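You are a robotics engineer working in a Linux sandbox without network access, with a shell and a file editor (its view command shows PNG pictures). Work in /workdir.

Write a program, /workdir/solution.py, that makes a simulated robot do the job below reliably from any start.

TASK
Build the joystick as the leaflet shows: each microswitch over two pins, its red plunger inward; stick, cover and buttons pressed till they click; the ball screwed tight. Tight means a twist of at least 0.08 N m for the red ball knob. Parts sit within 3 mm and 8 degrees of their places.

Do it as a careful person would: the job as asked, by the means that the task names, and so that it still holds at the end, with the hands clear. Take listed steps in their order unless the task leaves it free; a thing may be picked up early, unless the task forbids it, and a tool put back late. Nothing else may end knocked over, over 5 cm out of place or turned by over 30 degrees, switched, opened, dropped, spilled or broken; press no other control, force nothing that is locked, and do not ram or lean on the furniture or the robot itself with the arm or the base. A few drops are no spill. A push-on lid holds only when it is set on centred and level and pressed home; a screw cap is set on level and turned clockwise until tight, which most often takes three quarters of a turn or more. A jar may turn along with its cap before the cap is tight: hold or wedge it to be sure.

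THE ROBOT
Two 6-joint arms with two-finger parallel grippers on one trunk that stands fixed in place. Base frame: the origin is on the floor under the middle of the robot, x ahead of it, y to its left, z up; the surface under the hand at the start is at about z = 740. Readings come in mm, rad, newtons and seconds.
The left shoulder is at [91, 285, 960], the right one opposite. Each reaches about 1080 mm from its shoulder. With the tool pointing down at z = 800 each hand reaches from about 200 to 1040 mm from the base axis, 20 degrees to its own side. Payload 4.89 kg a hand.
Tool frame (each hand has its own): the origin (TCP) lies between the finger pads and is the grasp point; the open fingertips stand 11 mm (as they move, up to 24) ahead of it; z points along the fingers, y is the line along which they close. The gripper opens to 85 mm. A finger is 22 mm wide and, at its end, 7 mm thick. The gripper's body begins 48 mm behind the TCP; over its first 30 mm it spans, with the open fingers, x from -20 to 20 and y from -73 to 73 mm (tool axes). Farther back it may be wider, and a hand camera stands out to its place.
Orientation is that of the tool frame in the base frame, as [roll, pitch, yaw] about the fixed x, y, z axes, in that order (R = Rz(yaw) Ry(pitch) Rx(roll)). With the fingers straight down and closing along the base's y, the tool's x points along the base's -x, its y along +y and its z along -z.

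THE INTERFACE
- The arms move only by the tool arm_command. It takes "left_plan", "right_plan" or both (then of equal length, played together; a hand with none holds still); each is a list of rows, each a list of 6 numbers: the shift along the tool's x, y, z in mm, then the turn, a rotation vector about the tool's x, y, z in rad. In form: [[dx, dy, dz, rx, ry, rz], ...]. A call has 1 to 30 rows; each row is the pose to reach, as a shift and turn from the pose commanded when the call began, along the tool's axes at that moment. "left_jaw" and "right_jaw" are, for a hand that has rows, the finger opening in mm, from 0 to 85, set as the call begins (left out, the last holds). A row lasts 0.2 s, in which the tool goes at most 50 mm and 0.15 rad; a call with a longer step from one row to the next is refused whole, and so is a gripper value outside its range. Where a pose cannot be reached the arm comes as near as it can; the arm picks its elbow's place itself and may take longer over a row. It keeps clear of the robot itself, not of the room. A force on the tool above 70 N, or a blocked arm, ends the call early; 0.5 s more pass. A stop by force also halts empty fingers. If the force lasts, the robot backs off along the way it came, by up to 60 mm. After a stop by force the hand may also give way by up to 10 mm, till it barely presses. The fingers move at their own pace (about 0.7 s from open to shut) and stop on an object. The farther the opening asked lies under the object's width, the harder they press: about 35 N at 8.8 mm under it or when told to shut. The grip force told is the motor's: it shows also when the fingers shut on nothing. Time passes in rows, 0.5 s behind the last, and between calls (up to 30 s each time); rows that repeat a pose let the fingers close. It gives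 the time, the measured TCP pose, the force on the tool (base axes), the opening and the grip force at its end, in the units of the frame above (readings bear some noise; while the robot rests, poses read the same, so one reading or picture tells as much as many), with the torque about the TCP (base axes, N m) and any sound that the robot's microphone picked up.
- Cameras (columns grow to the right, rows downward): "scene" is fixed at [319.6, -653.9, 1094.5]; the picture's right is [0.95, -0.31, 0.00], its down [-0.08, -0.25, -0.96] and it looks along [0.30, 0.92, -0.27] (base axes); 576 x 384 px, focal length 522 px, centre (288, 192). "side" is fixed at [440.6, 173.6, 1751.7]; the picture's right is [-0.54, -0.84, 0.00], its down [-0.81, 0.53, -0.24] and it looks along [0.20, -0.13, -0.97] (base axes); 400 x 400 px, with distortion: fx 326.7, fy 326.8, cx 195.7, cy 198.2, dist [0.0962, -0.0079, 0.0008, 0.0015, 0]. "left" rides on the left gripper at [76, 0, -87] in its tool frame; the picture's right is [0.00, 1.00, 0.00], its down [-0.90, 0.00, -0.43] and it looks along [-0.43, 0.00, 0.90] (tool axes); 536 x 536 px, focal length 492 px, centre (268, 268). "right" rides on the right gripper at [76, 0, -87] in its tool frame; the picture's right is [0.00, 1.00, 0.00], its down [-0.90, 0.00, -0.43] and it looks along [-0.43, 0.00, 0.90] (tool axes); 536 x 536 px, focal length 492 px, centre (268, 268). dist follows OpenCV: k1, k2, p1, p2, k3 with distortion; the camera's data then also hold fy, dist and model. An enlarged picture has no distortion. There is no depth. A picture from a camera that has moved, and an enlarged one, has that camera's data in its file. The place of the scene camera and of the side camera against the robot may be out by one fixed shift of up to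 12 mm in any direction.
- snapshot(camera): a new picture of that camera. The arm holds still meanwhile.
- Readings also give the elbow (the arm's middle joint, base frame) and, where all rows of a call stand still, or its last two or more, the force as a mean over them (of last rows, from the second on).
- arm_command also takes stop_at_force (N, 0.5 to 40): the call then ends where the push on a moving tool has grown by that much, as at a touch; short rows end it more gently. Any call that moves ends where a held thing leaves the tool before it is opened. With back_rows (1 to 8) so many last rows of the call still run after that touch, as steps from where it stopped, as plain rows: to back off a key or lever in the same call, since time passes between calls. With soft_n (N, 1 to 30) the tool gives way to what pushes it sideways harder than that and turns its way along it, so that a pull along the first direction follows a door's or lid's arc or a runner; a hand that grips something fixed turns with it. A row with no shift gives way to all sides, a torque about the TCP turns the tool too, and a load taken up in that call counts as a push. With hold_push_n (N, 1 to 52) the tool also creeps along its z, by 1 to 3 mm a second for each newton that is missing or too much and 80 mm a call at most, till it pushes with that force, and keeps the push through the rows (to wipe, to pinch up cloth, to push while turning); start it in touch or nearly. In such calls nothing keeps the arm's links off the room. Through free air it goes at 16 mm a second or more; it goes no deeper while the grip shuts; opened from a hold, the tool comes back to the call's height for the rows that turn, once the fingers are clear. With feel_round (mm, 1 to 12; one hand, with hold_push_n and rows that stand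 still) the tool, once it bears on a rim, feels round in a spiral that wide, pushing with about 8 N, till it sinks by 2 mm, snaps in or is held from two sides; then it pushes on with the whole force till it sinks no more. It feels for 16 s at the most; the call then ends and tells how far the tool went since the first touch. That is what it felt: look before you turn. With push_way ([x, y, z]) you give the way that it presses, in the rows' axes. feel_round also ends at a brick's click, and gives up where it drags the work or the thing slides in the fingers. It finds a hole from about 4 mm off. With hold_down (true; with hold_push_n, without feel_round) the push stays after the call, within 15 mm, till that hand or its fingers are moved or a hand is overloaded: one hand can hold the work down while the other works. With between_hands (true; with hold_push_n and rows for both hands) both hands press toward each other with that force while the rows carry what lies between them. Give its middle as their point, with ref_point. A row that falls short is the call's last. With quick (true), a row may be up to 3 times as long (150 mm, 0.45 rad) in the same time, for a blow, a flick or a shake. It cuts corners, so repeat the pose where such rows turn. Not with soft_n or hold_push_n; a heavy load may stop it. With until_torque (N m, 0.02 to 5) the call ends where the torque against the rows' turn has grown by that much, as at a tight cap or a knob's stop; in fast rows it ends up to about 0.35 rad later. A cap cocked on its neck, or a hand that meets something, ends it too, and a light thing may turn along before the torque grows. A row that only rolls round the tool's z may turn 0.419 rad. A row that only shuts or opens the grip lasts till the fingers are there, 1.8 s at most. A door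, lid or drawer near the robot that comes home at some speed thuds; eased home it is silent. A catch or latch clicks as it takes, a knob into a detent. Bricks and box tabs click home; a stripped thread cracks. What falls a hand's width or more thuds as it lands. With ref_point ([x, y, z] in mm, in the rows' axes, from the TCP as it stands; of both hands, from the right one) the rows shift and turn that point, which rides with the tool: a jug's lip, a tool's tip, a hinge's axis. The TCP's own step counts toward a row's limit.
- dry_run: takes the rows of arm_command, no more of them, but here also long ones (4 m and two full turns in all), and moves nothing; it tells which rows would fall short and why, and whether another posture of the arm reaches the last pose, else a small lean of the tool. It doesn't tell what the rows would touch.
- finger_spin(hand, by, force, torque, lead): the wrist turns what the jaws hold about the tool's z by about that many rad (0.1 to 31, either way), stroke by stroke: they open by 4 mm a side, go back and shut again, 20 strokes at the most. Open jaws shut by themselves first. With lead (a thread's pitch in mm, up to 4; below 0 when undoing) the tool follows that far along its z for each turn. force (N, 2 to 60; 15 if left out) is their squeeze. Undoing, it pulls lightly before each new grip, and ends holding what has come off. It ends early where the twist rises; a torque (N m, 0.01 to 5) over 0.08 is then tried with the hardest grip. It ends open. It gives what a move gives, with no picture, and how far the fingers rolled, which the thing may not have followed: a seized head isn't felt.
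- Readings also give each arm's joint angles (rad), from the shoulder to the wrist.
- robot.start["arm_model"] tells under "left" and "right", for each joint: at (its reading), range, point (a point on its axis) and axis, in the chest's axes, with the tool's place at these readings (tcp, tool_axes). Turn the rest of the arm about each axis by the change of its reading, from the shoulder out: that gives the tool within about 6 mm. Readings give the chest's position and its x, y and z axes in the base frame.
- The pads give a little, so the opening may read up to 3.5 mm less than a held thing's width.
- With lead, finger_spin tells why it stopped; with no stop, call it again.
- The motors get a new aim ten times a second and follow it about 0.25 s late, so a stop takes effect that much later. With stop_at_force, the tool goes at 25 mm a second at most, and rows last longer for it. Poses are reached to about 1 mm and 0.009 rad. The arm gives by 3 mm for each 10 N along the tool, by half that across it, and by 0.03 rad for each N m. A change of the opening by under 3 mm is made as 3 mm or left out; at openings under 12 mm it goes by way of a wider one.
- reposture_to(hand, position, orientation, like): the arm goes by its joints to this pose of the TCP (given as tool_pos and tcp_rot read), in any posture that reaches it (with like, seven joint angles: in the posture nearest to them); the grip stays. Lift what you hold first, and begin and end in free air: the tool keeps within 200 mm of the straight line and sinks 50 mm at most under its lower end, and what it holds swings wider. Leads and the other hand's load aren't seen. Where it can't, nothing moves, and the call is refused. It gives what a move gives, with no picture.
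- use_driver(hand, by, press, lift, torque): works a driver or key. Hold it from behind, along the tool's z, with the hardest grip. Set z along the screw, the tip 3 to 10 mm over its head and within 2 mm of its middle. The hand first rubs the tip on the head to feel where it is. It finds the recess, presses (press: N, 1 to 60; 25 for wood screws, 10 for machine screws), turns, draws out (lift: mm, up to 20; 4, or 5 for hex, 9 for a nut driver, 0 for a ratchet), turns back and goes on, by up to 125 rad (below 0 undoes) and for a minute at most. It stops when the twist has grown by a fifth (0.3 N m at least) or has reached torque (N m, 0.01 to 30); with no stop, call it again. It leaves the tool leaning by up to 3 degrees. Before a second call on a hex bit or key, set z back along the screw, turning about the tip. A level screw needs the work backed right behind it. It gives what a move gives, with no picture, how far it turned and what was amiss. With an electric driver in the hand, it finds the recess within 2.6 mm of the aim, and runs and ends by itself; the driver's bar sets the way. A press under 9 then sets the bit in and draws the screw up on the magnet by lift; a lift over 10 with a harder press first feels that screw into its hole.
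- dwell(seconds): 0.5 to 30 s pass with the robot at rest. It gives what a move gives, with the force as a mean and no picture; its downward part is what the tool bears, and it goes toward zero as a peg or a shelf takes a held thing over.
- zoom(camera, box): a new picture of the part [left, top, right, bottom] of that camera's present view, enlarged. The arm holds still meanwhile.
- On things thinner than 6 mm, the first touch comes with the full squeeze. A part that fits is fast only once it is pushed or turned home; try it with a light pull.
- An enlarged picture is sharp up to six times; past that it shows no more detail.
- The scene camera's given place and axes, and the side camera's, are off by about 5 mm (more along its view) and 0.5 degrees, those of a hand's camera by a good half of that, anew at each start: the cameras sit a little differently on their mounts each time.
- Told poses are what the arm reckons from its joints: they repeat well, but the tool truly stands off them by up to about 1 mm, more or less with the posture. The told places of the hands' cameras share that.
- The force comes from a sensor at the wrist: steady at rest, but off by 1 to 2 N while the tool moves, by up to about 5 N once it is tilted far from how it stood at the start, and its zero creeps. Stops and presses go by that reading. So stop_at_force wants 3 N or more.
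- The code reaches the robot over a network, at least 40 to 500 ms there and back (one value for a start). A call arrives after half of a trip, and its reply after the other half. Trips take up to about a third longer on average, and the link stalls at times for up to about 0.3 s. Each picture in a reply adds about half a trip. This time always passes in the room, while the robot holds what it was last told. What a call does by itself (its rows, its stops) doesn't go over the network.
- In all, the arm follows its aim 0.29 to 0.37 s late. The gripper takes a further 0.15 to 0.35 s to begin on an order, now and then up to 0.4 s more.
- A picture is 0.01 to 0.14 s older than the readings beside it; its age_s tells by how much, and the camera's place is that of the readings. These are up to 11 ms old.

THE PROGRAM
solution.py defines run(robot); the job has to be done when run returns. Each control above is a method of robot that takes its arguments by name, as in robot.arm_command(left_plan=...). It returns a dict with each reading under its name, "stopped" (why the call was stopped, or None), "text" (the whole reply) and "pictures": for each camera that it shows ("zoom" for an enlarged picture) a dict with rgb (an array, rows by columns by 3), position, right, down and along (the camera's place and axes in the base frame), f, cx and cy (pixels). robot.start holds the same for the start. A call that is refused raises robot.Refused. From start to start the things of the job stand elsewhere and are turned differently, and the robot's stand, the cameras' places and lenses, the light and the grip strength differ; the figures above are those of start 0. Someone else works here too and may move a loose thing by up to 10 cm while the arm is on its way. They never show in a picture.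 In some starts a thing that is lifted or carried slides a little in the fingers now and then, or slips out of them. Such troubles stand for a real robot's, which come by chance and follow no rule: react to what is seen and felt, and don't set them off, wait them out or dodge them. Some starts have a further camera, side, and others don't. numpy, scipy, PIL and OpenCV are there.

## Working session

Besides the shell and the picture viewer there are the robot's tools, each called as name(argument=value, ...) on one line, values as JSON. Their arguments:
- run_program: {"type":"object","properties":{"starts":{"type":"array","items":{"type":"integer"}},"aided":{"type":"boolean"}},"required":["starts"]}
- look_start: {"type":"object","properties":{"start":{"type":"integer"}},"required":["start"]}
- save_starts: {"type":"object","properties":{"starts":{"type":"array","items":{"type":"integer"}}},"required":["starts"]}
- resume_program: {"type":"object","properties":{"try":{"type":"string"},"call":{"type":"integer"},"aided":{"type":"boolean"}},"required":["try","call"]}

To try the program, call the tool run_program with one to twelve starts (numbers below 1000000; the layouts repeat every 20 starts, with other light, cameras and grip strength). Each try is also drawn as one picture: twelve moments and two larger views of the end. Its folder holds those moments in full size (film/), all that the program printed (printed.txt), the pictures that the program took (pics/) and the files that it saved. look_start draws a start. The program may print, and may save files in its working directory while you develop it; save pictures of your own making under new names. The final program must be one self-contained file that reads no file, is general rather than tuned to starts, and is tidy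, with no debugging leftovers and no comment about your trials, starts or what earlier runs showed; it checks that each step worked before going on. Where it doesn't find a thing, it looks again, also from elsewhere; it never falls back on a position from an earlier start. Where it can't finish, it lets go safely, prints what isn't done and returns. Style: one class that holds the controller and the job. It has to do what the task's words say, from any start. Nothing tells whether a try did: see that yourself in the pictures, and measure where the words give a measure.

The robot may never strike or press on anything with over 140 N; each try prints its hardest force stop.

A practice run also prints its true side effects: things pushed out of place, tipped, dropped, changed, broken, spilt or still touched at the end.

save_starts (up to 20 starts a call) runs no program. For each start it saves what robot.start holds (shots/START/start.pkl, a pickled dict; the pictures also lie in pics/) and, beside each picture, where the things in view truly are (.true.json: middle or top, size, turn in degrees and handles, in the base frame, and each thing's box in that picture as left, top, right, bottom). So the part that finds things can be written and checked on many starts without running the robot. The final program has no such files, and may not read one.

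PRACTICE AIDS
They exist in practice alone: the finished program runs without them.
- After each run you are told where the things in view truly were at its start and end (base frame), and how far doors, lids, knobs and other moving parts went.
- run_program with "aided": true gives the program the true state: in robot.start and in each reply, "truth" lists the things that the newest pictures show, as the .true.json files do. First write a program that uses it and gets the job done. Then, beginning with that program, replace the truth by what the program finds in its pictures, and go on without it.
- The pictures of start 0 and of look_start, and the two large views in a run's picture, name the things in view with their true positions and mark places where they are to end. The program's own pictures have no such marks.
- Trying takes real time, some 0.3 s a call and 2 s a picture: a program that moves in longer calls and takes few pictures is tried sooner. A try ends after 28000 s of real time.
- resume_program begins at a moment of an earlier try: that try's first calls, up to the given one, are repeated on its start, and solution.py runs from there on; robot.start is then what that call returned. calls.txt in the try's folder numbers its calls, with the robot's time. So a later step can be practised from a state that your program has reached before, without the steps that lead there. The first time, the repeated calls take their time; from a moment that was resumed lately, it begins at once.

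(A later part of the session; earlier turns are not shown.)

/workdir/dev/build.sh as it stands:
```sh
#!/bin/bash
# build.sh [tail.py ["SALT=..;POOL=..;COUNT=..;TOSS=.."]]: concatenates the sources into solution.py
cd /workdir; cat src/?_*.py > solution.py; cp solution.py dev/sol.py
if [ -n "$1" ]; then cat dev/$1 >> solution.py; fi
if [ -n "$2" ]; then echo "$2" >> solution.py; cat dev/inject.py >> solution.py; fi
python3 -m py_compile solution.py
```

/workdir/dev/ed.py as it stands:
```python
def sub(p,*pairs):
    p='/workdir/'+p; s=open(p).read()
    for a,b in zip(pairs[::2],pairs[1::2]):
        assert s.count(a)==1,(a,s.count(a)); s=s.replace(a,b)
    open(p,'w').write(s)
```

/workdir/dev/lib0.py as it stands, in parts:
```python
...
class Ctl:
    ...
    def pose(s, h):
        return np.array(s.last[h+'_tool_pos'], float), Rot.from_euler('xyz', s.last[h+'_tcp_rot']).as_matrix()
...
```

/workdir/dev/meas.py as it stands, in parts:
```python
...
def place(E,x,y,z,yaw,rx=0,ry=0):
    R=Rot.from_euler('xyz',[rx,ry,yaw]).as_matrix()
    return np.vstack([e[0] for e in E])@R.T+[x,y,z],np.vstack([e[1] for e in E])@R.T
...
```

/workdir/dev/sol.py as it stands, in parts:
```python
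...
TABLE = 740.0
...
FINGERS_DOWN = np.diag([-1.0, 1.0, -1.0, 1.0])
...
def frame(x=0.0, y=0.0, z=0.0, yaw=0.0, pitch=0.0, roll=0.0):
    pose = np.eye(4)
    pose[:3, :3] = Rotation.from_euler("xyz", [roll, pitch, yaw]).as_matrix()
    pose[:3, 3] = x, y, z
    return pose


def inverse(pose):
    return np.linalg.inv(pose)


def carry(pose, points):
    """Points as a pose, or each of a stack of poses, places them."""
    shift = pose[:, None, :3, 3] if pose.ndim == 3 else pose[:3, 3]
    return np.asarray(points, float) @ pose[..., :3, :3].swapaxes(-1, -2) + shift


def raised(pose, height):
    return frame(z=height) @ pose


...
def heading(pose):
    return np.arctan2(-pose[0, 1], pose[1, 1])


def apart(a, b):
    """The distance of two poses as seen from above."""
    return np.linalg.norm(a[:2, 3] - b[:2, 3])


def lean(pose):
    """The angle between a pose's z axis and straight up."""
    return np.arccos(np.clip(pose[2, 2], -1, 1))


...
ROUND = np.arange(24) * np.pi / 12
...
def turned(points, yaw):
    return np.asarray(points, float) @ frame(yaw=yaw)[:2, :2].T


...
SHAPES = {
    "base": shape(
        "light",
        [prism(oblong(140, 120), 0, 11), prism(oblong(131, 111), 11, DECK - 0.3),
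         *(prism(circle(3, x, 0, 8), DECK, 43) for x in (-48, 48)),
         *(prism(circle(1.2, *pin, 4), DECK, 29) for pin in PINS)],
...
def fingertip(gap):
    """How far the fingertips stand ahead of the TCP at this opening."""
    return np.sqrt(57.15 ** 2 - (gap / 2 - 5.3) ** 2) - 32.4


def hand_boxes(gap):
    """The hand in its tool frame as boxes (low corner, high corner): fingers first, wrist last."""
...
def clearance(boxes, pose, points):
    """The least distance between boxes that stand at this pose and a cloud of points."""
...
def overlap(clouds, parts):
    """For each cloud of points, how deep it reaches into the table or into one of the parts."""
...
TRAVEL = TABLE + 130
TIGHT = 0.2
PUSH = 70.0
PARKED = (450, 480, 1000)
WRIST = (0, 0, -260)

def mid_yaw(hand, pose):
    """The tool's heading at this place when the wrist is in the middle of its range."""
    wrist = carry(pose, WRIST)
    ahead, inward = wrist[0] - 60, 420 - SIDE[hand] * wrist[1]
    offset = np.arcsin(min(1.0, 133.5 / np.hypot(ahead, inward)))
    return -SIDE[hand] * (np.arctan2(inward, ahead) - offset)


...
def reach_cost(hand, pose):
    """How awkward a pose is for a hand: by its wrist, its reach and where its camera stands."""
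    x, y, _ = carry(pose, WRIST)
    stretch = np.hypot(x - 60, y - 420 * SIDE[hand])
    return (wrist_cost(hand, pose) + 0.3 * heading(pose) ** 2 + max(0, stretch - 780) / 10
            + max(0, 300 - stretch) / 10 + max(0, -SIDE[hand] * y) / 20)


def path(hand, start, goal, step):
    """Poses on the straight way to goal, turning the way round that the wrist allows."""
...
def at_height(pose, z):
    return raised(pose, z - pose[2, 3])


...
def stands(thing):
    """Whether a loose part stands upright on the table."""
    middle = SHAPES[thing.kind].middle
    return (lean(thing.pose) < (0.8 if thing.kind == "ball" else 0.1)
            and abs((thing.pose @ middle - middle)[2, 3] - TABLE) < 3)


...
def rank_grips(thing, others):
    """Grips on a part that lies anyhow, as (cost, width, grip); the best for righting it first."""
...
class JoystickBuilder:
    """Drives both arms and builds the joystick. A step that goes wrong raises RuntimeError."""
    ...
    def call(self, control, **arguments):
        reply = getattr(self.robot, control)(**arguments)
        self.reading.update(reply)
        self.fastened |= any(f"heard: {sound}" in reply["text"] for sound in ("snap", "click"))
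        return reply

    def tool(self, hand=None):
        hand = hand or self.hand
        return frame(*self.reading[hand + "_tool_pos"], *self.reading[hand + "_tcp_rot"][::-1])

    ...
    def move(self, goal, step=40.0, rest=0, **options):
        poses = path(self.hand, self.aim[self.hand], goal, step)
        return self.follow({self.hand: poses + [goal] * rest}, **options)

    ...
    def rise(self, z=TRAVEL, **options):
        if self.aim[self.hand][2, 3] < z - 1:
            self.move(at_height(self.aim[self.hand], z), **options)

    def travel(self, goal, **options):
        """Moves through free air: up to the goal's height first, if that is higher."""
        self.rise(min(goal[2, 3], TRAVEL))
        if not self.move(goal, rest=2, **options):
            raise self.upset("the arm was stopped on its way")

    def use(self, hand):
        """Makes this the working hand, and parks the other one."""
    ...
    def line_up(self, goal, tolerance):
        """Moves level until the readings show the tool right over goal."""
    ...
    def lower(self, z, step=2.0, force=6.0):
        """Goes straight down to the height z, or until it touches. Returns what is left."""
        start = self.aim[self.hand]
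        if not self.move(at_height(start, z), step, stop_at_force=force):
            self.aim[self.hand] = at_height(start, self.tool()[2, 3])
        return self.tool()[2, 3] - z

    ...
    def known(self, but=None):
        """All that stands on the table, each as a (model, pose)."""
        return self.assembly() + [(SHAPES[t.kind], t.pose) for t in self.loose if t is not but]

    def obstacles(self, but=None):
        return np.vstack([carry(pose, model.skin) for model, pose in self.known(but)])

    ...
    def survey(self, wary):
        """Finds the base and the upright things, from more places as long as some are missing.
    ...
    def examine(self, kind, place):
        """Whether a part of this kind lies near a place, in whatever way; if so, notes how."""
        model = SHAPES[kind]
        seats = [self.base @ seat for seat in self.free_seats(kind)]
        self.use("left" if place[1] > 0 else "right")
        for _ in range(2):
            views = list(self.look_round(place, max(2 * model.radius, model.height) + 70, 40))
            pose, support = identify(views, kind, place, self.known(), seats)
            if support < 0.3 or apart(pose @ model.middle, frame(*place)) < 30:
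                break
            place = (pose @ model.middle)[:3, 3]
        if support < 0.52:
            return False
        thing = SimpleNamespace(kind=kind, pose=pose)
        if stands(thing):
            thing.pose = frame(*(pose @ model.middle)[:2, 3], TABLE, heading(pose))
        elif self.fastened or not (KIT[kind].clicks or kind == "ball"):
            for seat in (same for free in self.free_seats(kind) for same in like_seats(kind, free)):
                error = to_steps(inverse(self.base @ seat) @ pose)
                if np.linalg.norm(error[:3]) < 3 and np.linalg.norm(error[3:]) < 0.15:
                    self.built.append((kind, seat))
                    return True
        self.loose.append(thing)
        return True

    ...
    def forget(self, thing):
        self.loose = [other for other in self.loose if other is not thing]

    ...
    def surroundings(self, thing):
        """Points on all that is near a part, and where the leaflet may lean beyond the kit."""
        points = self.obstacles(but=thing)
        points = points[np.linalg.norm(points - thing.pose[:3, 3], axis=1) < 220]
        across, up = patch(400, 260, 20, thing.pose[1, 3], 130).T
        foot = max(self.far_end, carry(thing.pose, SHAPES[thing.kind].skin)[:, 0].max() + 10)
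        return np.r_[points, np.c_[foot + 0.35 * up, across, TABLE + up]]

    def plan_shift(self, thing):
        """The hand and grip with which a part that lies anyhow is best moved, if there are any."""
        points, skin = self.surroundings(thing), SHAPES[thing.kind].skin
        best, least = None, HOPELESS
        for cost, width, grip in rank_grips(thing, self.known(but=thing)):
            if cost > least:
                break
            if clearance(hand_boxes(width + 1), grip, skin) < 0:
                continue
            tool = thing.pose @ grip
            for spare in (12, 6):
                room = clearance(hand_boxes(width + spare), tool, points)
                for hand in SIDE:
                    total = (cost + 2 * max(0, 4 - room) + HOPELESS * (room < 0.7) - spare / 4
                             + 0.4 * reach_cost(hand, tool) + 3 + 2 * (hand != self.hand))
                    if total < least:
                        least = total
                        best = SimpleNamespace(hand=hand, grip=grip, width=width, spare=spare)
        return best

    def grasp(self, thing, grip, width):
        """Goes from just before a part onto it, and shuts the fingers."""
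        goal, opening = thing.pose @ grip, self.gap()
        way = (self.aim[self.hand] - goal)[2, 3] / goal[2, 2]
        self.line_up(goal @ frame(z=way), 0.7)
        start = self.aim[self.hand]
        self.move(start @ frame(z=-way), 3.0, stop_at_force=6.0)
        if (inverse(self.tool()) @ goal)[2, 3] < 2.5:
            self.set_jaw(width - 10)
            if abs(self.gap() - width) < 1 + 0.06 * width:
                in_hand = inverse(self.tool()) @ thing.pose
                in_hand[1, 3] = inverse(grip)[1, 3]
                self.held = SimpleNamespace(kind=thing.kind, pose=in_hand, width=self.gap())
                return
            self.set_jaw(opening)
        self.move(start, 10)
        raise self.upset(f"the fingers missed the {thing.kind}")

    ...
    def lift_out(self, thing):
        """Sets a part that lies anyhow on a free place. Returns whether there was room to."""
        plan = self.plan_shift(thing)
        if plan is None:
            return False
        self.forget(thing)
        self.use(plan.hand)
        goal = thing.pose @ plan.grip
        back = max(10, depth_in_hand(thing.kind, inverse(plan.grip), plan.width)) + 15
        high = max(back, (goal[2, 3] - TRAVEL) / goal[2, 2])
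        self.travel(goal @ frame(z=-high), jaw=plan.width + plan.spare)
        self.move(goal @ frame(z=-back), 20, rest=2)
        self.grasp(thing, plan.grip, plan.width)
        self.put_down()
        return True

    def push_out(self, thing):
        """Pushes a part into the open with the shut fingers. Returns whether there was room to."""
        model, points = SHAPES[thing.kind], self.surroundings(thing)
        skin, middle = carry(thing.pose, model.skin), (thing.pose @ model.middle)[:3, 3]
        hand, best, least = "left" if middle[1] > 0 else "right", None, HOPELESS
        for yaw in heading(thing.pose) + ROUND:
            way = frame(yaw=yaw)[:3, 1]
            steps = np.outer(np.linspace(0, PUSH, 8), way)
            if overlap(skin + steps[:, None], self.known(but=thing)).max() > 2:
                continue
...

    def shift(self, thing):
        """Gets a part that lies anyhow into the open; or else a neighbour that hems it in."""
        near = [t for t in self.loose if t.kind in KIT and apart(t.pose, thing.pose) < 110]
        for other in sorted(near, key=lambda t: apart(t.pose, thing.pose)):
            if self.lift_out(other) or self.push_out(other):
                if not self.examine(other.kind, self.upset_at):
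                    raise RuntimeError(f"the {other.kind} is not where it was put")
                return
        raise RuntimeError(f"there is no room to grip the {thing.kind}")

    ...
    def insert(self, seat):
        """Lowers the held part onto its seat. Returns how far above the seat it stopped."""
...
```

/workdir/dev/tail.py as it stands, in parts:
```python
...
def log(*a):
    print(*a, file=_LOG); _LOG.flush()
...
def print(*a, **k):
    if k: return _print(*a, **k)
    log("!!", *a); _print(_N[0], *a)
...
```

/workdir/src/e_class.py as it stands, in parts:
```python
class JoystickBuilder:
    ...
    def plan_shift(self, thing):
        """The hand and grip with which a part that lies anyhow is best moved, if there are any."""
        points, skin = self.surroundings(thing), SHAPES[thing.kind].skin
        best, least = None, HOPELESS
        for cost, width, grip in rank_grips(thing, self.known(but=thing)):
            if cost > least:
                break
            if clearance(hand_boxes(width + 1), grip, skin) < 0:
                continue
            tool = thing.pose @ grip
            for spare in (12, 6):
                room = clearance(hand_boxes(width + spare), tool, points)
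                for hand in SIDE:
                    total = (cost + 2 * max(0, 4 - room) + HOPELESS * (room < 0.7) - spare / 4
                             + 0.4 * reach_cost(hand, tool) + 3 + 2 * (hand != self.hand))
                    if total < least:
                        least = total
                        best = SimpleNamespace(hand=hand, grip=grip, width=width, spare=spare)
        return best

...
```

```bash
cd /workdir; grep -nE "fit .* base|SURVEY|TOUCH" runs/018_start25/log.txt | cut -c1-170 | head -30; ls runs/018_start25/v*.png | tail -3; python3 - <<'E'
import cv2,glob,numpy as np
f=sorted(glob.glob('/workdir/runs/018_start25/v*.png'))[-1]
im=cv2.imread(f); cv2.imwrite('/tmp/m.png',cv2.resize(im,None,fx=1.3,fy=1.3))
E
```

```text
2:SURVEY base [650.94  66.37] -85 [('washer', [607.0, -209.0], 1.0), ('holder', [666.0, -61.0], 1.0), ('plate', [780.0, 222.0], 0.98), ('cover', [602.0, 249.0], 0.97), ('
6:   fit 6 base 1  [0.77 0.77 0.96 | 0.000 0.000 0.001] sup 0.85
7:   fit 6 base 1  [-0.02 0.01 0.03 | 0.001 0.001 0.000] sup 0.85
9:   fit 8 base 1  [1.03 -0.33 0.63 | -0.000 0.000 0.001] sup 0.77
10:   fit 8 base 1  [-0.02 -0.06 0.15 | -0.003 0.002 0.000] sup 0.78
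12:   fit 10 base 1  [1.89 -0.87 0.48 | -0.000 0.000 0.000] sup 0.75
13:   fit 10 base 1  [-0.00 -0.04 0.07 | -0.002 -0.000 0.000] sup 0.75
18:   fit 13 base 1  [1.02 3.45 1.50 | 0.000 0.000 0.001] sup 0.83
19:   fit 13 base 1  [-0.06 0.02 0.08 | 0.001 0.005 0.001] sup 0.83
21:   fit 15 base 1  [-3.47 1.77 1.53 | -0.000 0.000 0.001] sup 0.82
22:   fit 15 base 1  [-0.05 -0.11 0.14 | -0.006 0.003 0.000] sup 0.82
24:   fit 17 base 1  [-2.30 -3.11 1.63 | -0.000 -0.000 0.000] sup 0.94
25:   fit 17 base 1  [0.05 -0.04 0.04 | -0.003 -0.003 0.000] sup 0.93
47:SURVEY base [679.73  53.21] -85 [('washer', [606.0, -211.0], 1.0), ('holder', [664.0, -63.0], 1.0), ('switch', [512.0, -235.0], 0.99), ('cover', [603.0, 249.0], 0.97),
67:   fit 62 base 1  [0.04 -0.58 -0.01 | -0.000 0.000 -0.001] sup 0.81
77:   fit 70 base 2  [-0.05 -0.13 -0.02 | -0.000 0.000 -0.001] sup 0.83
90:   fit 80 base 2  [0.15 0.05 0.20 | 0.000 0.000 0.001] sup 0.78
100:   fit 88 base 3  [0.67 -0.16 -0.24 | -0.000 0.000 -0.002] sup 0.79
114:   fit 99 base 3  [0.04 -0.08 0.08 | -0.000 0.000 0.002] sup 0.86
127:   fit 110 base 4  [-0.03 -0.16 0.17 | 0.000 0.000 -0.002] sup 0.87
142:118 t251 r arm 11 {'stop_at_force': 3.0} pos [515.2, -65.1, 789.8] y-65 tilt0 err [-0.1, 0.5, 4.3] F [0.0, -0.2, 0.6] Tz 0.02 gap 10.0 stopped in row 9 (right hand): 
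156:SURVEY base [679.33  53.  ] -84 [('washer', [605.0, -212.0], 1.0), ('holder', [663.0, -63.0], 1.0), ('cover', [603.0, 248.0], 0.99), ('plate', [780.0, 221.0], 0.94), 
163:SURVEY base [679.38  53.11] -84 [('washer', [605.0, -212.0], 1.0), ('holder', [663.0, -63.0], 1.0), ('plate', [780.0, 221.0], 0.99), ('cover', [603.0, 248.0], 0.97), 
170:SURVEY base [679.42  53.06] -85 [('washer', [605.0, -212.0], 1.0), ('holder', [663.0, -63.0], 1.0), ('cover', [603.0, 248.0], 0.98), ('plate', [780.0, 221.0], 0.97), 
177:SURVEY base [679.36  53.08] -84 [('washer', [605.0, -212.0], 1.0), ('holder', [663.0, -63.0], 1.0), ('cover', [603.0, 248.0], 0.98), ('plate', [780.0, 221.0], 0.97), 
184:SURVEY base [679.38  53.05] -85 [('washer', [605.0, -212.0], 1.0), ('holder', [663.0, -63.0], 1.0), ('cover', [603.0, 248.0], 0.98), ('plate', [780.0, 221.0], 0.94), 
191:SURVEY base [679.38  53.12] -84 [('washer', [605.0, -211.0], 1.0), ('holder', [663.0, -63.0], 1.0), ('cover', [603.0, 248.0], 0.97), ('plate', [780.0, 221.0], 0.94), 
runs/018_start25/v142.png
runs/018_start25/v144.png
runs/018_start25/v145.png
```

View /tmp/m.png

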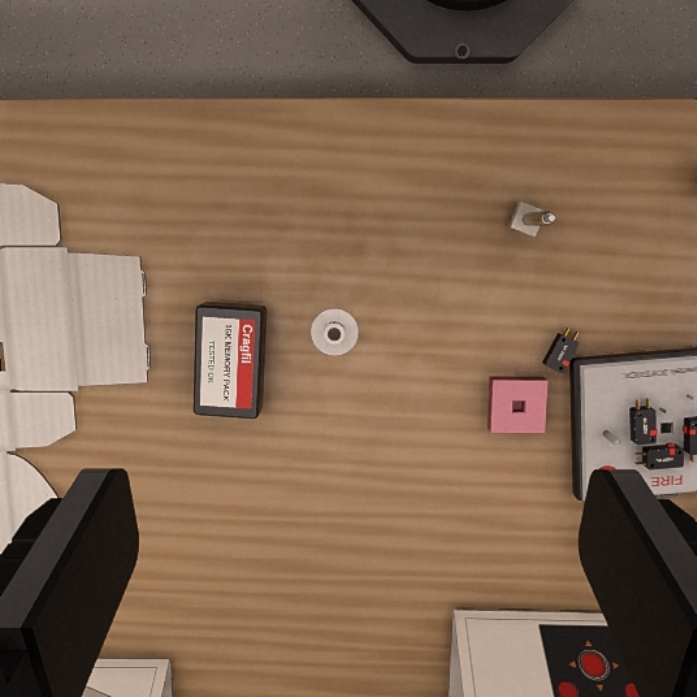

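```bash
cd /workdir; cat > dev/tail_drag.py <<'E'

def run(robot):
    b = JoystickBuilder(robot)
    def truth(name, near):
        r = b.call("snapshot", camera="scene"); r2 = b.call("snapshot", camera=b.hand)
        T = [t for t in r["truth"] + r2["truth"] if name in t["name"]]
        t = min(T, key=lambda t: np.linalg.norm(np.array(t["centre"][:2]) - near[:2]))
        return t
    b.survey(False)
    done = Counter()
    for thing in b.loose:
        kind = thing.kind
        if kind not in ("switch", "plate", "washer", "button") or done[kind] > 1: continue
        force = (3.0, 6.0)[done[kind]] if kind in ("switch", "button") else 4.0; done[kind] += 1
        name = dict(switch="microswitch", plate="plate", washer="washer", button="button")[kind]
        b.use("left" if thing.pose[1, 3] > 0 else "right")
        m = SHAPES[kind]; pts = b.obstacles(but=thing)
        b.travel(at_height(thing.pose, TRAVEL) @ frame(yaw=-heading(thing.pose)) @ FINGERS_DOWN, jaw=0)
        t = truth(name, thing.pose[:3, 3]); c = np.array(t["centre"], float)
        if kind == "plate": c[:2] += turned([25, 0], np.radians(t["turn"]) if "turn" in t else heading(thing.pose))
        ways = [frame(yaw=y)[:3, 0] for y in ROUND]
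        way = max(ways, key=lambda w: KDTree(pts).query(carry(thing.pose, m.skin) + 35 * w)[0].min() - 20 * w[0])
        start = frame(c[0], c[1], TABLE + m.height + fingertip(0)) @ FINGERS_DOWN
        b.move(raised(start, 12), 20, rest=2)
        left = b.lower(start[2, 3] - 4, 1.5, 3.0)
        f0 = b.force().copy()
        ok = b.move(frame(*way * 35) @ b.aim[b.hand], 3, hold_push_n=force)
        f1 = b.force().copy(); z = b.tool()[2, 3] - start[2, 3]
        b.aim[b.hand] = b.tool(); b.rise(step=10)
        t2 = truth(name, c + 35 * way)
        print(kind, force, "left", round(left, 1), f0, f1, "z", round(z, 1), ok, "way", way.round(2) * 35, "moved", np.array(t2["centre"]) - t["centre"], {k: (t[k], t2[k]) for k in t if k in ("turn", "tilt", "yaw")})
        thing.pose = frame(*(np.array(t2["centre"]) - t["centre"])) @ thing.pose
E
dev/build.sh tail_drag.py
```

```text
(no output)
```

run_program(starts=[3,25], aided=true)

```text
start 3: the program ran to its end; ended at 122 s after 62 calls; force stops 0; side effects: none; picture: runs/019_start3/film.png
truly, at the start (base frame, mm): joystick base middle [570.0, 94.0, 761.0], turned -88.0 degrees; microswitch middle [739.0, -83.0, 745.0], turned 110.0 degrees; microswitch middle [451.0, -158.0, 745.0], turned -91.0 degrees; microswitch middle [470.0, -103.0, 745.0], turned 25.0 degrees; microswitch middle [447.0, 87.0, 745.0], turned 49.0 degrees; yellow gate plate middle [744.0, 133.0, 744.0], turned 85.0 degrees; white dust washer middle [709.0, -152.0, 746.0], turned -140.0 degrees; steel stick middle [655.0, 210.0, 778.0], turned -156.0 degrees; joystick cover middle [491.0, 290.0, 764.0], turned -7.0 degrees; red fire button middle [654.0, 260.0, 755.0], turned 113.0 degrees; red fire button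 middle [662.0, 318.0, 755.0], turned -70.0 degrees; red ball knob middle [599.0, -193.0, 758.0], turned 3.0 degrees; black memory pack middle [575.0, -295.0, 753.0], turned -4.0 degrees; pink stick holder middle [613.0, -64.0, 747.0], turned -90.0 degrees; white mailer left inner wall middle [545.0, -391.0, 741.0], turned to 0.0 degrees (shut 90.0, open 0.0); white mailer left wall top middle [545.0, -420.0, 741.0], turned to 0.0 degrees (shut 90.0, open 0.0)
truly, at the end (base frame, mm): joystick base middle [570.0, 94.0, 761.0], turned -88.0 degrees; microswitch middle [739.0, -83.0, 745.0], turned 110.0 degrees; microswitch middle [451.0, -158.0, 745.0], turned -91.0 degrees; microswitch middle [453.0, -73.0, 745.0], turned 25.0 degrees; microswitch middle [412.0, 87.0, 745.0], turned 49.0 degrees; yellow gate plate middle [761.0, 102.0, 744.0], turned 85.0 degrees; white dust washer middle [712.0, -176.0, 746.0], turned -140.0 degrees; steel stick middle [655.0, 210.0, 778.0], turned -156.0 degrees; joystick cover middle [491.0, 290.0, 764.0], turned -7.0 degrees; red fire button middle [624.0, 277.0, 755.0], turned 113.0 degrees; red fire button middle [644.0, 348.0, 755.0], turned -70.0 degrees; red ball knob middle [599.0, -193.0, 758.0], turned 3.0 degrees; white mailer left front ear middle [463.0, -455.0, 741.0], turned to -0.0 degrees (shut 90.0, open 0.0); white mailer front wall middle [462.0, -570.0, 741.0], turned to 0.0 degrees (shut 90.0, open 0.0); white mailer left outer wall middle [545.0, -450.0, 741.0], turned to -0.0 degrees (shut 90.0, open 0.0); white mailer left wall top middle [545.0, -420.0, 741.0], turned to 0.0 degrees (shut 90.0, open 0.0)
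truly, parts that move: white mailer left inner wall turns from 90 (shut) to 0 (open) degrees: 0 at the start, 0 to 0 on the way, 0 at the end; white mailer left wall top turns from 90 (shut) to 0 (open) degrees: 0 at the start, 0 to 0 on the way, 0 at the end; white mailer left front ear turns from 90 (shut) to 0 (open) degrees: -0 at the start, -0 to -0 on the way, -0 at the end; white mailer front wall turns from 90 (shut) to 0 (open) degrees: 0 at the start, 0 to 0 on the way, 0 at the end; white mailer left outer wall turns from 90 (shut) to 0 (open) degrees: -0 at the start, -0 to -0 on the way, -0 at the end; white mailer left back ear turns from 90 (shut) to 0 (open) degrees: 0 at the start, 0 to 0 on the way, 0 at the end
plate 4.0 left 2.5 [ 0.3 -0.1  1.2] [0.3 1.  2.8] z -1.3 True way [ 17.5  -30.45   0.  ] moved [ 17. -31.   0.] {'yaw': (85.0, 85.0), 'tilt': (0, 0)}
washer 4.0 left 3.3 [0.3 0.6 0.5] [0.  1.3 3. ] z -0.5 True way [ -0. -35.   0.] moved [  3. -24.   0.] {'yaw': (-140.0, -140.0), 'tilt': (0, 0)}
switch 3.0 left 2.7 [0.2 0.  1. ] [1.2 0.  3.2] z -1.1 True way [-35.   0.   0.] moved [-35.   0.   0.] {'yaw': (49.0, 49.0), 'tilt': (0, 0)}
switch 6.0 left 2.8 [-0.3  0.4  0.7] [ 0.4 -1.2  5. ] z -1.1 True way [-17.5   30.45   0.  ] moved [-17.  30.   0.] {'yaw': (25.0, 25.0), 'tilt': (0, 0)}
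button 3.0 left 3.5 [0.3 0.1 1.3] [ 0.7 -0.5  2.9] z -0.3 True way [-17.5   30.45   0.  ] moved [-18.  30.   0.] {'yaw': (-70.0, -70.0), 'tilt': (0, 0)}
button 6.0 left 3.6 [-0.1  0.3  1.1] [ 1.8 -1.   6.6] z -0.4 True way [-30.45  17.5    0.  ] moved [-30.  17.   0.] {'yaw': (113.0, 113.0), 'tilt': (0, 0)}

start 25: the program ran to its end; ended at 117 s after 62 calls; force stops 0; side effects: none; picture: runs/019_start25/film.png
truly, at the start (base frame, mm): joystick base middle [653.0, 65.0, 761.0], turned -85.0 degrees; microswitch middle [513.0, -240.0, 745.0], turned 136.0 degrees; microswitch middle [792.0, -57.0, 745.0], turned -63.0 degrees; microswitch middle [557.0, -135.0, 745.0], turned -18.0 degrees; microswitch middle [660.0, -132.0, 745.0], turned -54.0 degrees; yellow gate plate middle [780.0, 221.0, 744.0], turned -95.0 degrees; white dust washer middle [604.0, -212.0, 746.0], turned 130.0 degrees; steel stick middle [515.0, -6.0, 778.0], turned -24.0 degrees; joystick cover middle [602.0, 248.0, 764.0], turned 108.0 degrees; red fire button middle [484.0, 79.0, 755.0], turned 32.0 degrees; red fire button middle [768.0, 113.0, 755.0], turned -63.0 degrees; red ball knob middle [780.0, 16.0, 758.0], turned -138.0 degrees; black memory pack middle [625.0, -295.0, 753.0], turned -4.0 degrees; joystick leaflet middle [949.0, 99.0, 873.0], turned -91.0 degrees; white mailer left inner wall middle [595.0, -391.0, 741.0], turned to 0.0 degrees (shut 90.0, open 0.0); white mailer left wall top middle [595.0, -420.0, 741.0], turned to 0.0 degrees (shut 90.0, open 0.0)
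truly, at the end (base frame, mm): joystick base middle [653.0, 65.0, 761.0], turned -85.0 degrees; microswitch middle [513.0, -240.0, 745.0], turned 136.0 degrees; microswitch middle [792.0, -57.0, 745.0], turned -63.0 degrees; microswitch middle [533.0, -110.0, 745.0], turned -18.0 degrees; microswitch middle [669.0, -165.0, 745.0], turned -54.0 degrees; yellow gate plate middle [780.0, 254.0, 744.0], turned -95.0 degrees; white dust washer middle [582.0, -206.0, 746.0], turned 131.0 degrees; steel stick middle [515.0, -6.0, 778.0], turned -24.0 degrees; joystick cover middle [602.0, 248.0, 764.0], turned 108.0 degrees; red fire button middle [459.0, 103.0, 755.0], turned 32.0 degrees; red fire button middle [802.0, 113.0, 755.0], turned -63.0 degrees; red ball knob middle [780.0, 16.0, 758.0], turned -138.0 degrees; joystick leaflet middle [949.0, 99.0, 873.0], turned -91.0 degrees; pink stick holder middle [663.0, -64.0, 747.0], turned -90.0 degrees; white mailer left front ear middle [513.0, -455.0, 741.0], turned to -0.0 degrees (shut 90.0, open 0.0); white mailer front wall middle [512.0, -570.0, 741.0], turned to 0.0 degrees (shut 90.0, open 0.0)
truly, parts that move: white mailer left inner wall turns from 90 (shut) to 0 (open) degrees: 0 at the start, 0 to 0 on the way, 0 at the end; white mailer left wall top turns from 90 (shut) to 0 (open) degrees: 0 at the start, 0 to 0 on the way, 0 at the end; white mailer left front ear turns from 90 (shut) to 0 (open) degrees: -0 at the start, -0 to -0 on the way, -0 at the end; white mailer front wall turns from 90 (shut) to 0 (open) degrees: 0 at the start, 0 to 0 on the way, 0 at the end; white mailer left outer wall turns from 90 (shut) to 0 (open) degrees: -0 at the start, -0 to -0 on the way, -0 at the end
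washer 4.0 left 4.0 [-0.1  0.   0.8] [ 0.5 -0.9  4.4] z -0.3 True way [-33.95   9.1    0.  ] moved [-22.   6.   0.] {'yaw': (130.0, 131.0), 'tilt': (0, 0)}
plate 4.0 left 3.1 [ 0.4 -0.3  1.1] [ 0.4 -1.3  3.6] z -0.9 True way [ 0. 35.  0.] moved [ 0. 33.  0.] {'yaw': (-95.0, -95.0), 'tilt': (0, 0)}
switch 3.0 left 3.4 [0.  0.1 0.8] [-0.6  1.2  3. ] z -0.8 True way [  9.1  -33.95   0.  ] moved [  9. -33.   0.] {'yaw': (-54.0, -54.0), 'tilt': (0, 0)}
switch 6.0 left 3.2 [ 0.  -0.2  1.1] [ 0.9 -1.1  3.7] z -0.7 True way [-24.85  24.85   0.  ] moved [-24.  25.   0.] {'yaw': (-18.0, -18.0), 'tilt': (0, 0)}
button 3.0 left 4.0 [0.  0.  1.3] [ 0.6 -1.1  3.4] z 0.1 True way [-24.85  24.85   0.  ] moved [-25.  24.   0.] {'yaw': (32.0, 32.0), 'tilt': (0, 0)}
button 6.0 left 4.2 [-0.3 -0.3  1.9] [-1.8 -0.5  5.7] z 0.1 True way [35.  0.  0.] moved [34.  0.  0.] {'yaw': (-63.0, -63.0), 'tilt': (0, 0)}
```

```bash
cd /workdir; python3 - <<'E'
import sys,re; sys.path.insert(0,'dev')
from ed import sub
s=open('src/e_class.py').read()
a=s.index('    def push_out(self, thing):'); b=s.index('    def shift(self, thing):')
s=s[:a]+'''    def drag_out(self, thing):
        """Drags a part into the open under the shut fingertips. Returns whether there was a way."""
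        plan = self.plan_drag(thing)
        if plan is None:
            return False
        self.forget(thing)
        self.use(plan.hand)
        self.travel(at_height(plan.start, TRAVEL), jaw=0)
        self.move(raised(plan.start, 15), 20, rest=2)
        self.line_up(plan.start, 0.7)
        self.upset_at = (thing.pose @ SHAPES[thing.kind].middle)[:3, 3]
        if 0.5 < self.lower(plan.start[2, 3] - 8, 1.5, 3.0) < 13:
            self.move(frame(*plan.way) @ self.aim[plan.hand], 3, hold_push_n=4.0)
            self.aim[plan.hand] = self.tool()
            self.upset_at += (self.tool() - plan.start)[:3, 3]
        self.rise(step=10)
        return True

'''+s[b:]
open('src/e_class.py','w').write(s)
sub('src/e_class.py',
'''    def grasp(self, thing, grip, width):''',
'''    def plan_drag(self, thing):
        """The hand, its pose on top of a low part and a way to drag that free, if there are any."""
        model, points = SHAPES[thing.kind], self.surroundings(thing)
        skin, middle = carry(thing.pose, model.skin), (thing.pose @ model.middle)[:3, 3]
        if thing.kind == "ball" or np.ptp(skin[:, 2]) > 40:
            return None
        hand, tree, ways = hand_for(middle), KDTree(points), []
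        for yaw in heading(thing.pose) + ROUND:
            for length in np.arange(5, 130, 5):
                way = length * frame(yaw=yaw)[:3, 0]
                if overlap((skin + way)[None], self.known(but=thing))[0] > 2:
                    break
                space = min(30, tree.query(skin + way)[0].min())
                inside = cv2.pointPolygonTest(self.ground, (middle + way)[:2].tolist(), True)
                if space > 16 and length > 15:
                    ways.append((0.08 * length - space - 0.2 * min(0, inside), way))
        top = skin[np.linalg.norm((skin - middle)[:, :2], axis=1) < 25, 2].max() + fingertip(0)
        starts = [frame(*middle[:2], top, yaw) @ FINGERS_DOWN @ frame(y=aside)
                  for aside in (0, -4, 4) for yaw in ROUND]
        starts.sort(key=lambda start: reach_cost(hand, start) + apart(start, frame(*middle)))
        for _, way in sorted(ways, key=lambda option: option[0])[:30]:
            for start in starts:
                if all(clearance(hand_boxes(0), frame(*way * share) @ start, points) > 2
                       for share in np.linspace(0, 1, 9)):
                    return SimpleNamespace(hand=hand, start=start, way=way)
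        return None

    def grasp(self, thing, grip, width):''',
'''            if self.lift_out(other) or self.push_out(other):
''','''            if (stands(other) and self.drag_out(other) or self.lift_out(other)
                    or self.drag_out(other)):
''',
'''        self.use("left" if place[1] > 0 else "right")
''','''        self.use(hand_for(place))
''',
'''    def plan_shift(self, thing):''','''    def plan_lift(self, thing):''',
'''self.plan_shift(thing)''','''self.plan_lift(thing)''')
sub('src/d_job.py','PUSH = 70.0\n','',
'''def mid_yaw(hand, pose):''','''def hand_for(place):
    return "left" if place[1] > 0 else "right"


def mid_yaw(hand, pose):''')
sub('dev/tail.py','''    def plan_shift(self, thing):
        p = super().plan_shift(thing)''','''    def plan_lift(self, thing):
        p = super().plan_lift(thing)''','''    def push_out(self, thing):
        r = super().push_out(thing); log("PLAN push", thing.kind, r, self.upset_at); return r''','''    def plan_drag(self, thing):
        t0 = _time.time(); r = super().plan_drag(thing); log("PLAN drag", thing.kind, r and (r.start[:3, 3].round(), r.way.round()), f"{_time.time() - t0:.0f}s"); return r''')
E
grep -n "plan_shift\|push_out" dev/*.py src/*.py | grep -v sol.py; cat dev/mock.py
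```

```text
dev/mock.py:32:                    if 'push_out' in F:
dev/mock.py:33:                        t=F['push_out']['thing']; w=min((w for w in s.W if w[0]==t.kind),key=lambda w:apart(w[1],t.pose)); w[1]=frame(*F['push_out']['push']*.85)@w[1]; print('   push',t.kind,F['push_out']['push'].round())
"""A kinematic stand-in that exercises the control flow and the regrasp planning. mock.py [starts]; env DROP=1"""
import off, sol, sys, os
from off import *
def settle(k,P):
    up=P[2,:3]; U=np.vstack([r[0] for r in RESTS[k]]); u=U[(U@up).argmax()]
    if k=='washer': u=np.array([0,0,1. if up[2]>0 else -1.])
    if k in('button','stick','ball') and abs(u[2])<.99: h=up[:2]/np.linalg.norm(up[:2]); u=np.r_[h*np.linalg.norm(u[:2]),u[2]]
    Q=P.copy(); Q[:3,:3]=P[:3,:3]@Rotation.align_vectors([up],[u])[0].as_matrix(); m=SHAPES[k].middle
    Q[:3,3]+=(P@m-Q@m)[:3,3]; return raised(Q,740-carry(Q,SHAPES[k].hull)[:,2].min())
class Robot:
    class Refused(Exception): pass
    def __init__(s,n):
        s.start=pickle.load(open(f'../shots/{n%20}/start.pkl','rb')); s.r={k:v for k,v in s.start.items() if k!='pictures'}
        s.T={h:toolof(s.r,h) for h in SIDE}; s.n=0; s.pic=s.start['pictures']['right']; s.W=[list(t) for t in truth(n)]; s.hold=None
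        s.rng=np.random.default_rng(n); s.low=1e9
    def out(s,**k):
        s.n+=1; assert s.n<2500
        for h in SIDE:
            s.r[h+'_tool_pos']=s.T[h][:3,3].tolist(); s.r[h+'_tcp_rot']=Rotation.from_matrix(s.T[h][:3,:3]).as_euler('xyz').tolist()
        return {**s.r,'stopped':None,'text':'',**k}
    def arm_command(s,**a):
        F={}; f=sys._getframe(1)
        while f: F.setdefault(f.f_code.co_name,f.f_locals); f=f.f_back
        for h in SIDE:
            if h+'_plan' in a:
                R=np.array(a[h+'_plan']); assert len(R)<=30; P=[np.eye(4)]+list(from_steps(R))
                for p,q in zip(P,P[1:]):
                    d=to_steps(inverse(p)@q); assert np.linalg.norm(d[:3])<=50 and np.linalg.norm(d[3:])<=.15,d
                s.T[h]=s.T[h]@P[-1]
                if h+'_jaw' in a:
                    j=a[h+'_jaw']; s.r[h+'_finger_gap']=j
                    if 'push_out' in F:
                        t=F['push_out']['thing']; w=min((w for w in s.W if w[0]==t.kind),key=lambda w:apart(w[1],t.pose)); w[1]=frame(*F['push_out']['push']*.85)@w[1]; print('   push',t.kind,F['push_out']['push'].round())
                    elif 'grasp' in F:
                        t=F['grasp']['thing']; w=min((w for w in s.W if w[0]==t.kind),key=lambda w:apart(w[1],t.pose)); s.W=[x for x in s.W if x is not w]
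                        s.hold=(t.kind,inverse(s.T[h])@t.pose); s.r[h+'_finger_gap']=j+10
                        if 'lift_out' in F: print('   take',t.kind,h,'lean',round(np.degrees(lean(t.pose))),'w',j+10,'tilt',round(180-np.degrees(lean(s.T[h]))),end=' -> ')
                    elif 'put_down' in F:
                        k,H=s.hold; Q=s.T[h]@H; s.W.append([k,settle(k,Q)]); print('tilt',round(180-np.degrees(lean(s.T[h]))),'lean',round(np.degrees(lean(Q))),'drop',round(carry(Q,SHAPES[k].hull)[:,2].min()-736),Q[:2,3].round(),'head',round(np.degrees(heading(s.T[h]))))
                if os.environ.get('DROP') and 'hover' in F and s.rng.random()<.2:
                    k,_=s.hold; b=F['hover']['self']; s.r[h+'_finger_gap']-=10
                    while 1:
                        Q=settle(k,from_steps(np.r_[b.base[:2,3]+s.rng.uniform(-120,120,2),760,Rotation.random(random_state=s.rng).as_rotvec()*(.1 if k in('plate','cover') else 1)]))
                        if KDTree(b.obstacles()).query(carry(Q,SHAPES[k].skin))[0].min()>2 and overlap(carry(raised(Q,.1),SHAPES[k].skin)[None],b.known())[0]==0: break
                    s.W.append([k,Q])
                s.r[h+'_ft_torque']=[0,0,.25*('until_torque' in a)]
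        return s.out(text='heard: snap' if 'hold_push_n' in a else '')
    def snapshot(s,camera): return s.out(pictures={camera:s.pic})
    def zoom(s,camera,box): return s.out(pictures={'zoom':s.pic})
    def finger_spin(s,**a): return s.out(stopped='twist')
for n in map(int,sys.argv[1:]) if sys.argv[1:] else range(20):
    r=Robot(n); b=JoystickBuilder(r); mid=lambda k,P:(P@SHAPES[k].middle)[:3,3]
    sol.spot_things=lambda v,kinds,c,reach:[SimpleNamespace(kind=k,pose=P.copy(),quality=.9) for k,P in r.W if k in kinds and np.abs(P[:2,3]-c).max()<reach and lean(P)<.1]
    sol.search_colours=lambda v,m,c,reach,floor:[(.9,raised(P,floor-740)) for k,P in r.W if k=='base']
    sol.spot_strays=lambda v,kind,known,pl:[(.5,mid(k,P)) for k,P in r.W if k==kind and all(apart(P,Q)>6 for _,Q in known)]
    def fs(V,kind,place,known,th):
        c=[P for k,P in r.W if k==kind and np.abs(mid(k,P)-place)[:2].max()<40 and all(apart(P,Q)>6 for _,Q in known)]
        return (c[0],.9) if c else (np.eye(4),.1)
    sol.identify=fs; sol.fit_edges=lambda *a,**k:(np.eye(4),.9)
    t0=time.time(); b.build(); print(n,len(b.built),r.n,round(time.time()-t0,1))
```

```bash
cd /workdir; python3 - <<'E'
import sys; sys.path.insert(0,'dev')
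from ed import sub
sub('dev/mock.py',
'''                    if 'push_out' in F:
                        t=F['push_out']['thing']; w=min((w for w in s.W if w[0]==t.kind),key=lambda w:apart(w[1],t.pose)); w[1]=frame(*F['push_out']['push']*.85)@w[1]; print('   push',t.kind,F['push_out']['push'].round())
''','''                    if 'drag_out' in F:
                        t=F['drag_out']['thing']; w=min((w for w in s.W if w[0]==t.kind),key=lambda w:apart(w[1],t.pose)); w[1]=frame(*F['drag_out']['plan'].way)@w[1]; print('   drag',t.kind,F['drag_out']['plan'].way.round())
''',
'''                s.T[h]=s.T[h]@P[-1]
''','''                s.T[h]=s.T[h]@P[-1]
                if 'drag_out' in F and 'lower' in F: s.T[h]=raised(s.T[h],8)
''',
'''                        if KDTree(b.obstacles()).query(carry(Q,SHAPES[k].skin))[0].min()>2 and''','''                        if 1<KDTree(b.obstacles()).query(carry(Q,SHAPES[k].skin))[0].min()<float(os.environ.get('NEAR',99)) and''')
E
dev/build.sh; cd dev; export OMP_NUM_THREADS=1; (DROP=1 NEAR=4 timeout 560 python3 mock.py 0 1 2 3 4 5 6 7 8 9 > /tmp/a.txt 2>&1 &  DROP=1 NEAR=4 timeout 560 python3 mock.py 10 11 12 13 14 15 16 17 18 19 > /tmp/b.txt 2>&1; wait); cat /tmp/a.txt /tmp/b.txt | grep -v "take\|slipped" | uniq -c | head -70
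```

```text
      6 Mishap: there is no room to grip the ball.
      1 Not built in: ball
      1 0 10 541 37.2
      1    drag switch [-15. -13.   0.]
      1    drag switch [-51. -21.   0.]
      2    drag switch [-19.   6.   0.]
      1    drag plate [22. 21.  0.]
      1 1 11 710 28.0
      1 2 11 403 11.2
      1 3 11 608 32.1
      1 4 11 623 32.4
      1    drag switch [23.  9.  0.]
      1    drag switch [-20. -23.   0.]
      1    drag button [  4. -30.   0.]
      1 5 11 480 15.8
      1 6 11 653 71.2
      1    drag plate [-74.  11.   0.]
      1 7 11 442 11.6
      1    drag stick [ 15. -94.  -0.]
      1    drag button [-30.  -0.   0.]
      1 8 11 448 11.3
      1 9 11 346 10.6
      1    drag switch [ 38. -24.  -0.]
      1    drag plate [ 5. 24.  0.]
      1 10 11 533 22.4
      1    drag switch [30. -3. -0.]
      1 11 11 438 11.9
      1 12 11 580 24.6
      1    drag plate [ -3. -30.   0.]
      1 13 11 879 55.3
      1 14 11 654 42.4
      1 15 11 417 12.0
      1    drag plate [ -5. -30.   0.]
      1 16 11 734 41.3
      1    drag switch [12. 27.  0.]
      2    drag switch [-20.  -2.  -0.]
      1 17 11 500 21.2
      1    drag switch [-56. -42.   0.]
      1    drag switch [ 10. -44.   0.]
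      1    drag switch [-93. -20.   0.]
      1 18 11 743 68.9
      1 19 11 857 52.9
```

```bash
cd /workdir/dev; export OMP_NUM_THREADS=1; cat > /tmp/dbg.py <<'E'
import sys,os; sys.argv=['mock.py','0']; os.environ['DROP']='1'; os.environ['NEAR']='4'; sys.path.insert(0,'.')
exec(open('mock.py').read())
t=[t for t in b.loose if t.kind=='ball'][0]
print('ball',(t.pose@SHAPES['ball'].middle)[:3,3].round(),np.degrees(lean(t.pose)),'in base',carry(inverse(b.base),(t.pose@SHAPES['ball'].middle)[:3,3]).round(),'far',b.far_end)
print([(x.kind,carry(inverse(b.base),x.pose[:3,3]).round()) for x in b.loose], np.degrees(heading(b.base)))
R=rank_grips(t,b.known(but=t)); print(len(R))
pts=b.surroundings(t)
for c,w,g in R[:2000:200]: print(round(c),[round(clearance(hand_boxes(w+s),t.pose@g,pts),1) for s in (12,6)], round(clearance(hand_boxes(w + 1), g, SHAPES['ball'].skin),1))
E
timeout 300 python3 /tmp/dbg.py | tail -16
```

```text
   take button left lean 180 w 22.8 tilt 10 -> tilt 70 lean 100 drop 6 [666. 286.] head 113
   take button left lean 81 w 27.6 tilt 16 -> tilt 64 lean 1 drop 0 [636. 306.] head 116
Mishap: the ball slipped out.
Mishap: there is no room to grip the ball.
Mishap: there is no room to grip the ball.
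Mishap: there is no room to grip the ball.
Mishap: there is no room to grip the ball.
Mishap: there is no room to grip the ball.
Mishap: there is no room to grip the ball.
Not built in: ball
0 10 541 39.7
ball [725. 135. 757.] 140.0 in base [-39.  76.  17.] far 822.0437047985324
[('holder', array([120.,  47.,   0.])), ('pack', array([354.,  58.,   0.])), ('ball', array([-50.,  79.,  32.]))] -102.0
395
36 [np.float64(-59.9), np.float64(-59.9)] -0.1
46 [np.float64(-3.7), np.float64(-3.0)] -0.1
```

```bash
cd /workdir; python3 - <<'E'
import sys; sys.path.insert(0,'dev')
from ed import sub
sub('src/e_class.py','if clearance(hand_boxes(width + 1), grip, skin) < 0:','if clearance(hand_boxes(width + 1), grip, skin) < -0.3:')
E
dev/build.sh; cd dev; export OMP_NUM_THREADS=1; timeout 300 python3 /tmp/dbg.py 2>&1| tail -12
```

```text
Mishap: the button slipped out.
   take button left lean 180 w 22.8 tilt 10 -> tilt 70 lean 100 drop 6 [666. 286.] head 113
   take button left lean 81 w 27.6 tilt 16 -> tilt 64 lean 1 drop 0 [636. 306.] head 116
Mishap: the ball slipped out.
   take ball left lean 140 w 34.0 tilt 5 -> tilt 72 lean 97 drop 0 [645. 280.] head 113
   take ball left lean 90 w 34.0 tilt 20 -> tilt 68 lean 2 drop 0 [624. 307.] head 118
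0 11 487 28.0
Traceback (most recent call last):
  File "/tmp/dbg.py", line 3, in <module>
    t=[t for t in b.loose if t.kind=='ball'][0]
      ~~~~~~~~~~~~~~~~~~~~~~~~~~~~~~~~~~~~~~^^^
IndexError: list index out of range
```

```bash
cd /workdir; ls runs | head -8; ls runs/002_start0 runs/002_start0/pics | head -50
```

```text
002_start10
003_start10
004_start10
005_start10
005_start11
005_start4
006_start0
006_start10ls: cannot access 'runs/002_start0': No such file or directory
ls: cannot access 'runs/002_start0/pics': No such file or directory
```

```bash
cd /workdir; cat > dev/tail_leaf.py <<'E'

def run(robot):
    b = JoystickBuilder(robot); b.survey(False); b.use("right")
    pose = frame(pitch=-0.95 - 0.44) @ FINGERS_DOWN
    best = None
    for flip in (0, np.pi):
        p = frame(pitch=-0.75) @ frame(yaw=np.pi) @ FINGERS_DOWN
    b.travel(frame(b.base[0, 3] - 60, b.base[1, 3], 1080) @ frame(pitch=-1.2) @ FINGERS_DOWN, jaw=85)
    r = b.call("snapshot", camera="right"); cv2.imwrite("leaf0.png", r["pictures"]["right"]["rgb"][..., ::-1])
    box = [t for t in r["truth"] if "leaflet" in t["name"] and "joystick" in t["name"]][0]; print(box)
    l, t, rr, bb = box["box"] if "box" in box else box["boxes"]["right"]
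    w, h = (rr - l) / 2, (bb - t) / 2; s = max(w, h) * 1.05
    for i, (x, y) in enumerate(((l, t), (l + w, t), (l, t + h), (l + w, t + h))):
        x = min(x, 536 - s); y = min(y, 536 - s)
        r = b.call("zoom", camera="right", box=[int(x), int(y), int(x + s), int(y + s)]); cv2.imwrite(f"leaf{i + 1}.png", r["pictures"]["zoom"]["rgb"][..., ::-1])
E
ls runs/002_start10/pics | head -30; ls runs/002_start10; ls /tmp/*.png | head -30
```

```text
000_left.json
000_left.png
000_right.json
000_right.png
000_scene.json
000_scene.png
000_side.json
000_side.png
003_right.json
003_right.png
004_zoom.json
004_zoom.png
005_zoom.json
005_zoom.png
calls.txt
film
film.png
leaf.json
leaf.png
leafz0.json
leafz0.png
leafz1.json
leafz1.png
pics
printed.txt
solution.py
/tmp/m.png
/tmp/m1.png
/tmp/m2.png
```

```bash
cd /workdir; rm dev/tail_leaf.py; python3 - <<'E'
import cv2,numpy as np
ims=[cv2.imread(f'runs/002_start10/{n}.png') for n in ('leafz0','leafz1')]
cv2.imwrite('/tmp/m.png',cv2.resize(np.hstack(ims),None,fx=1.4,fy=1.4,interpolation=cv2.INTER_CUBIC))
E
```

```text
(no output)
```

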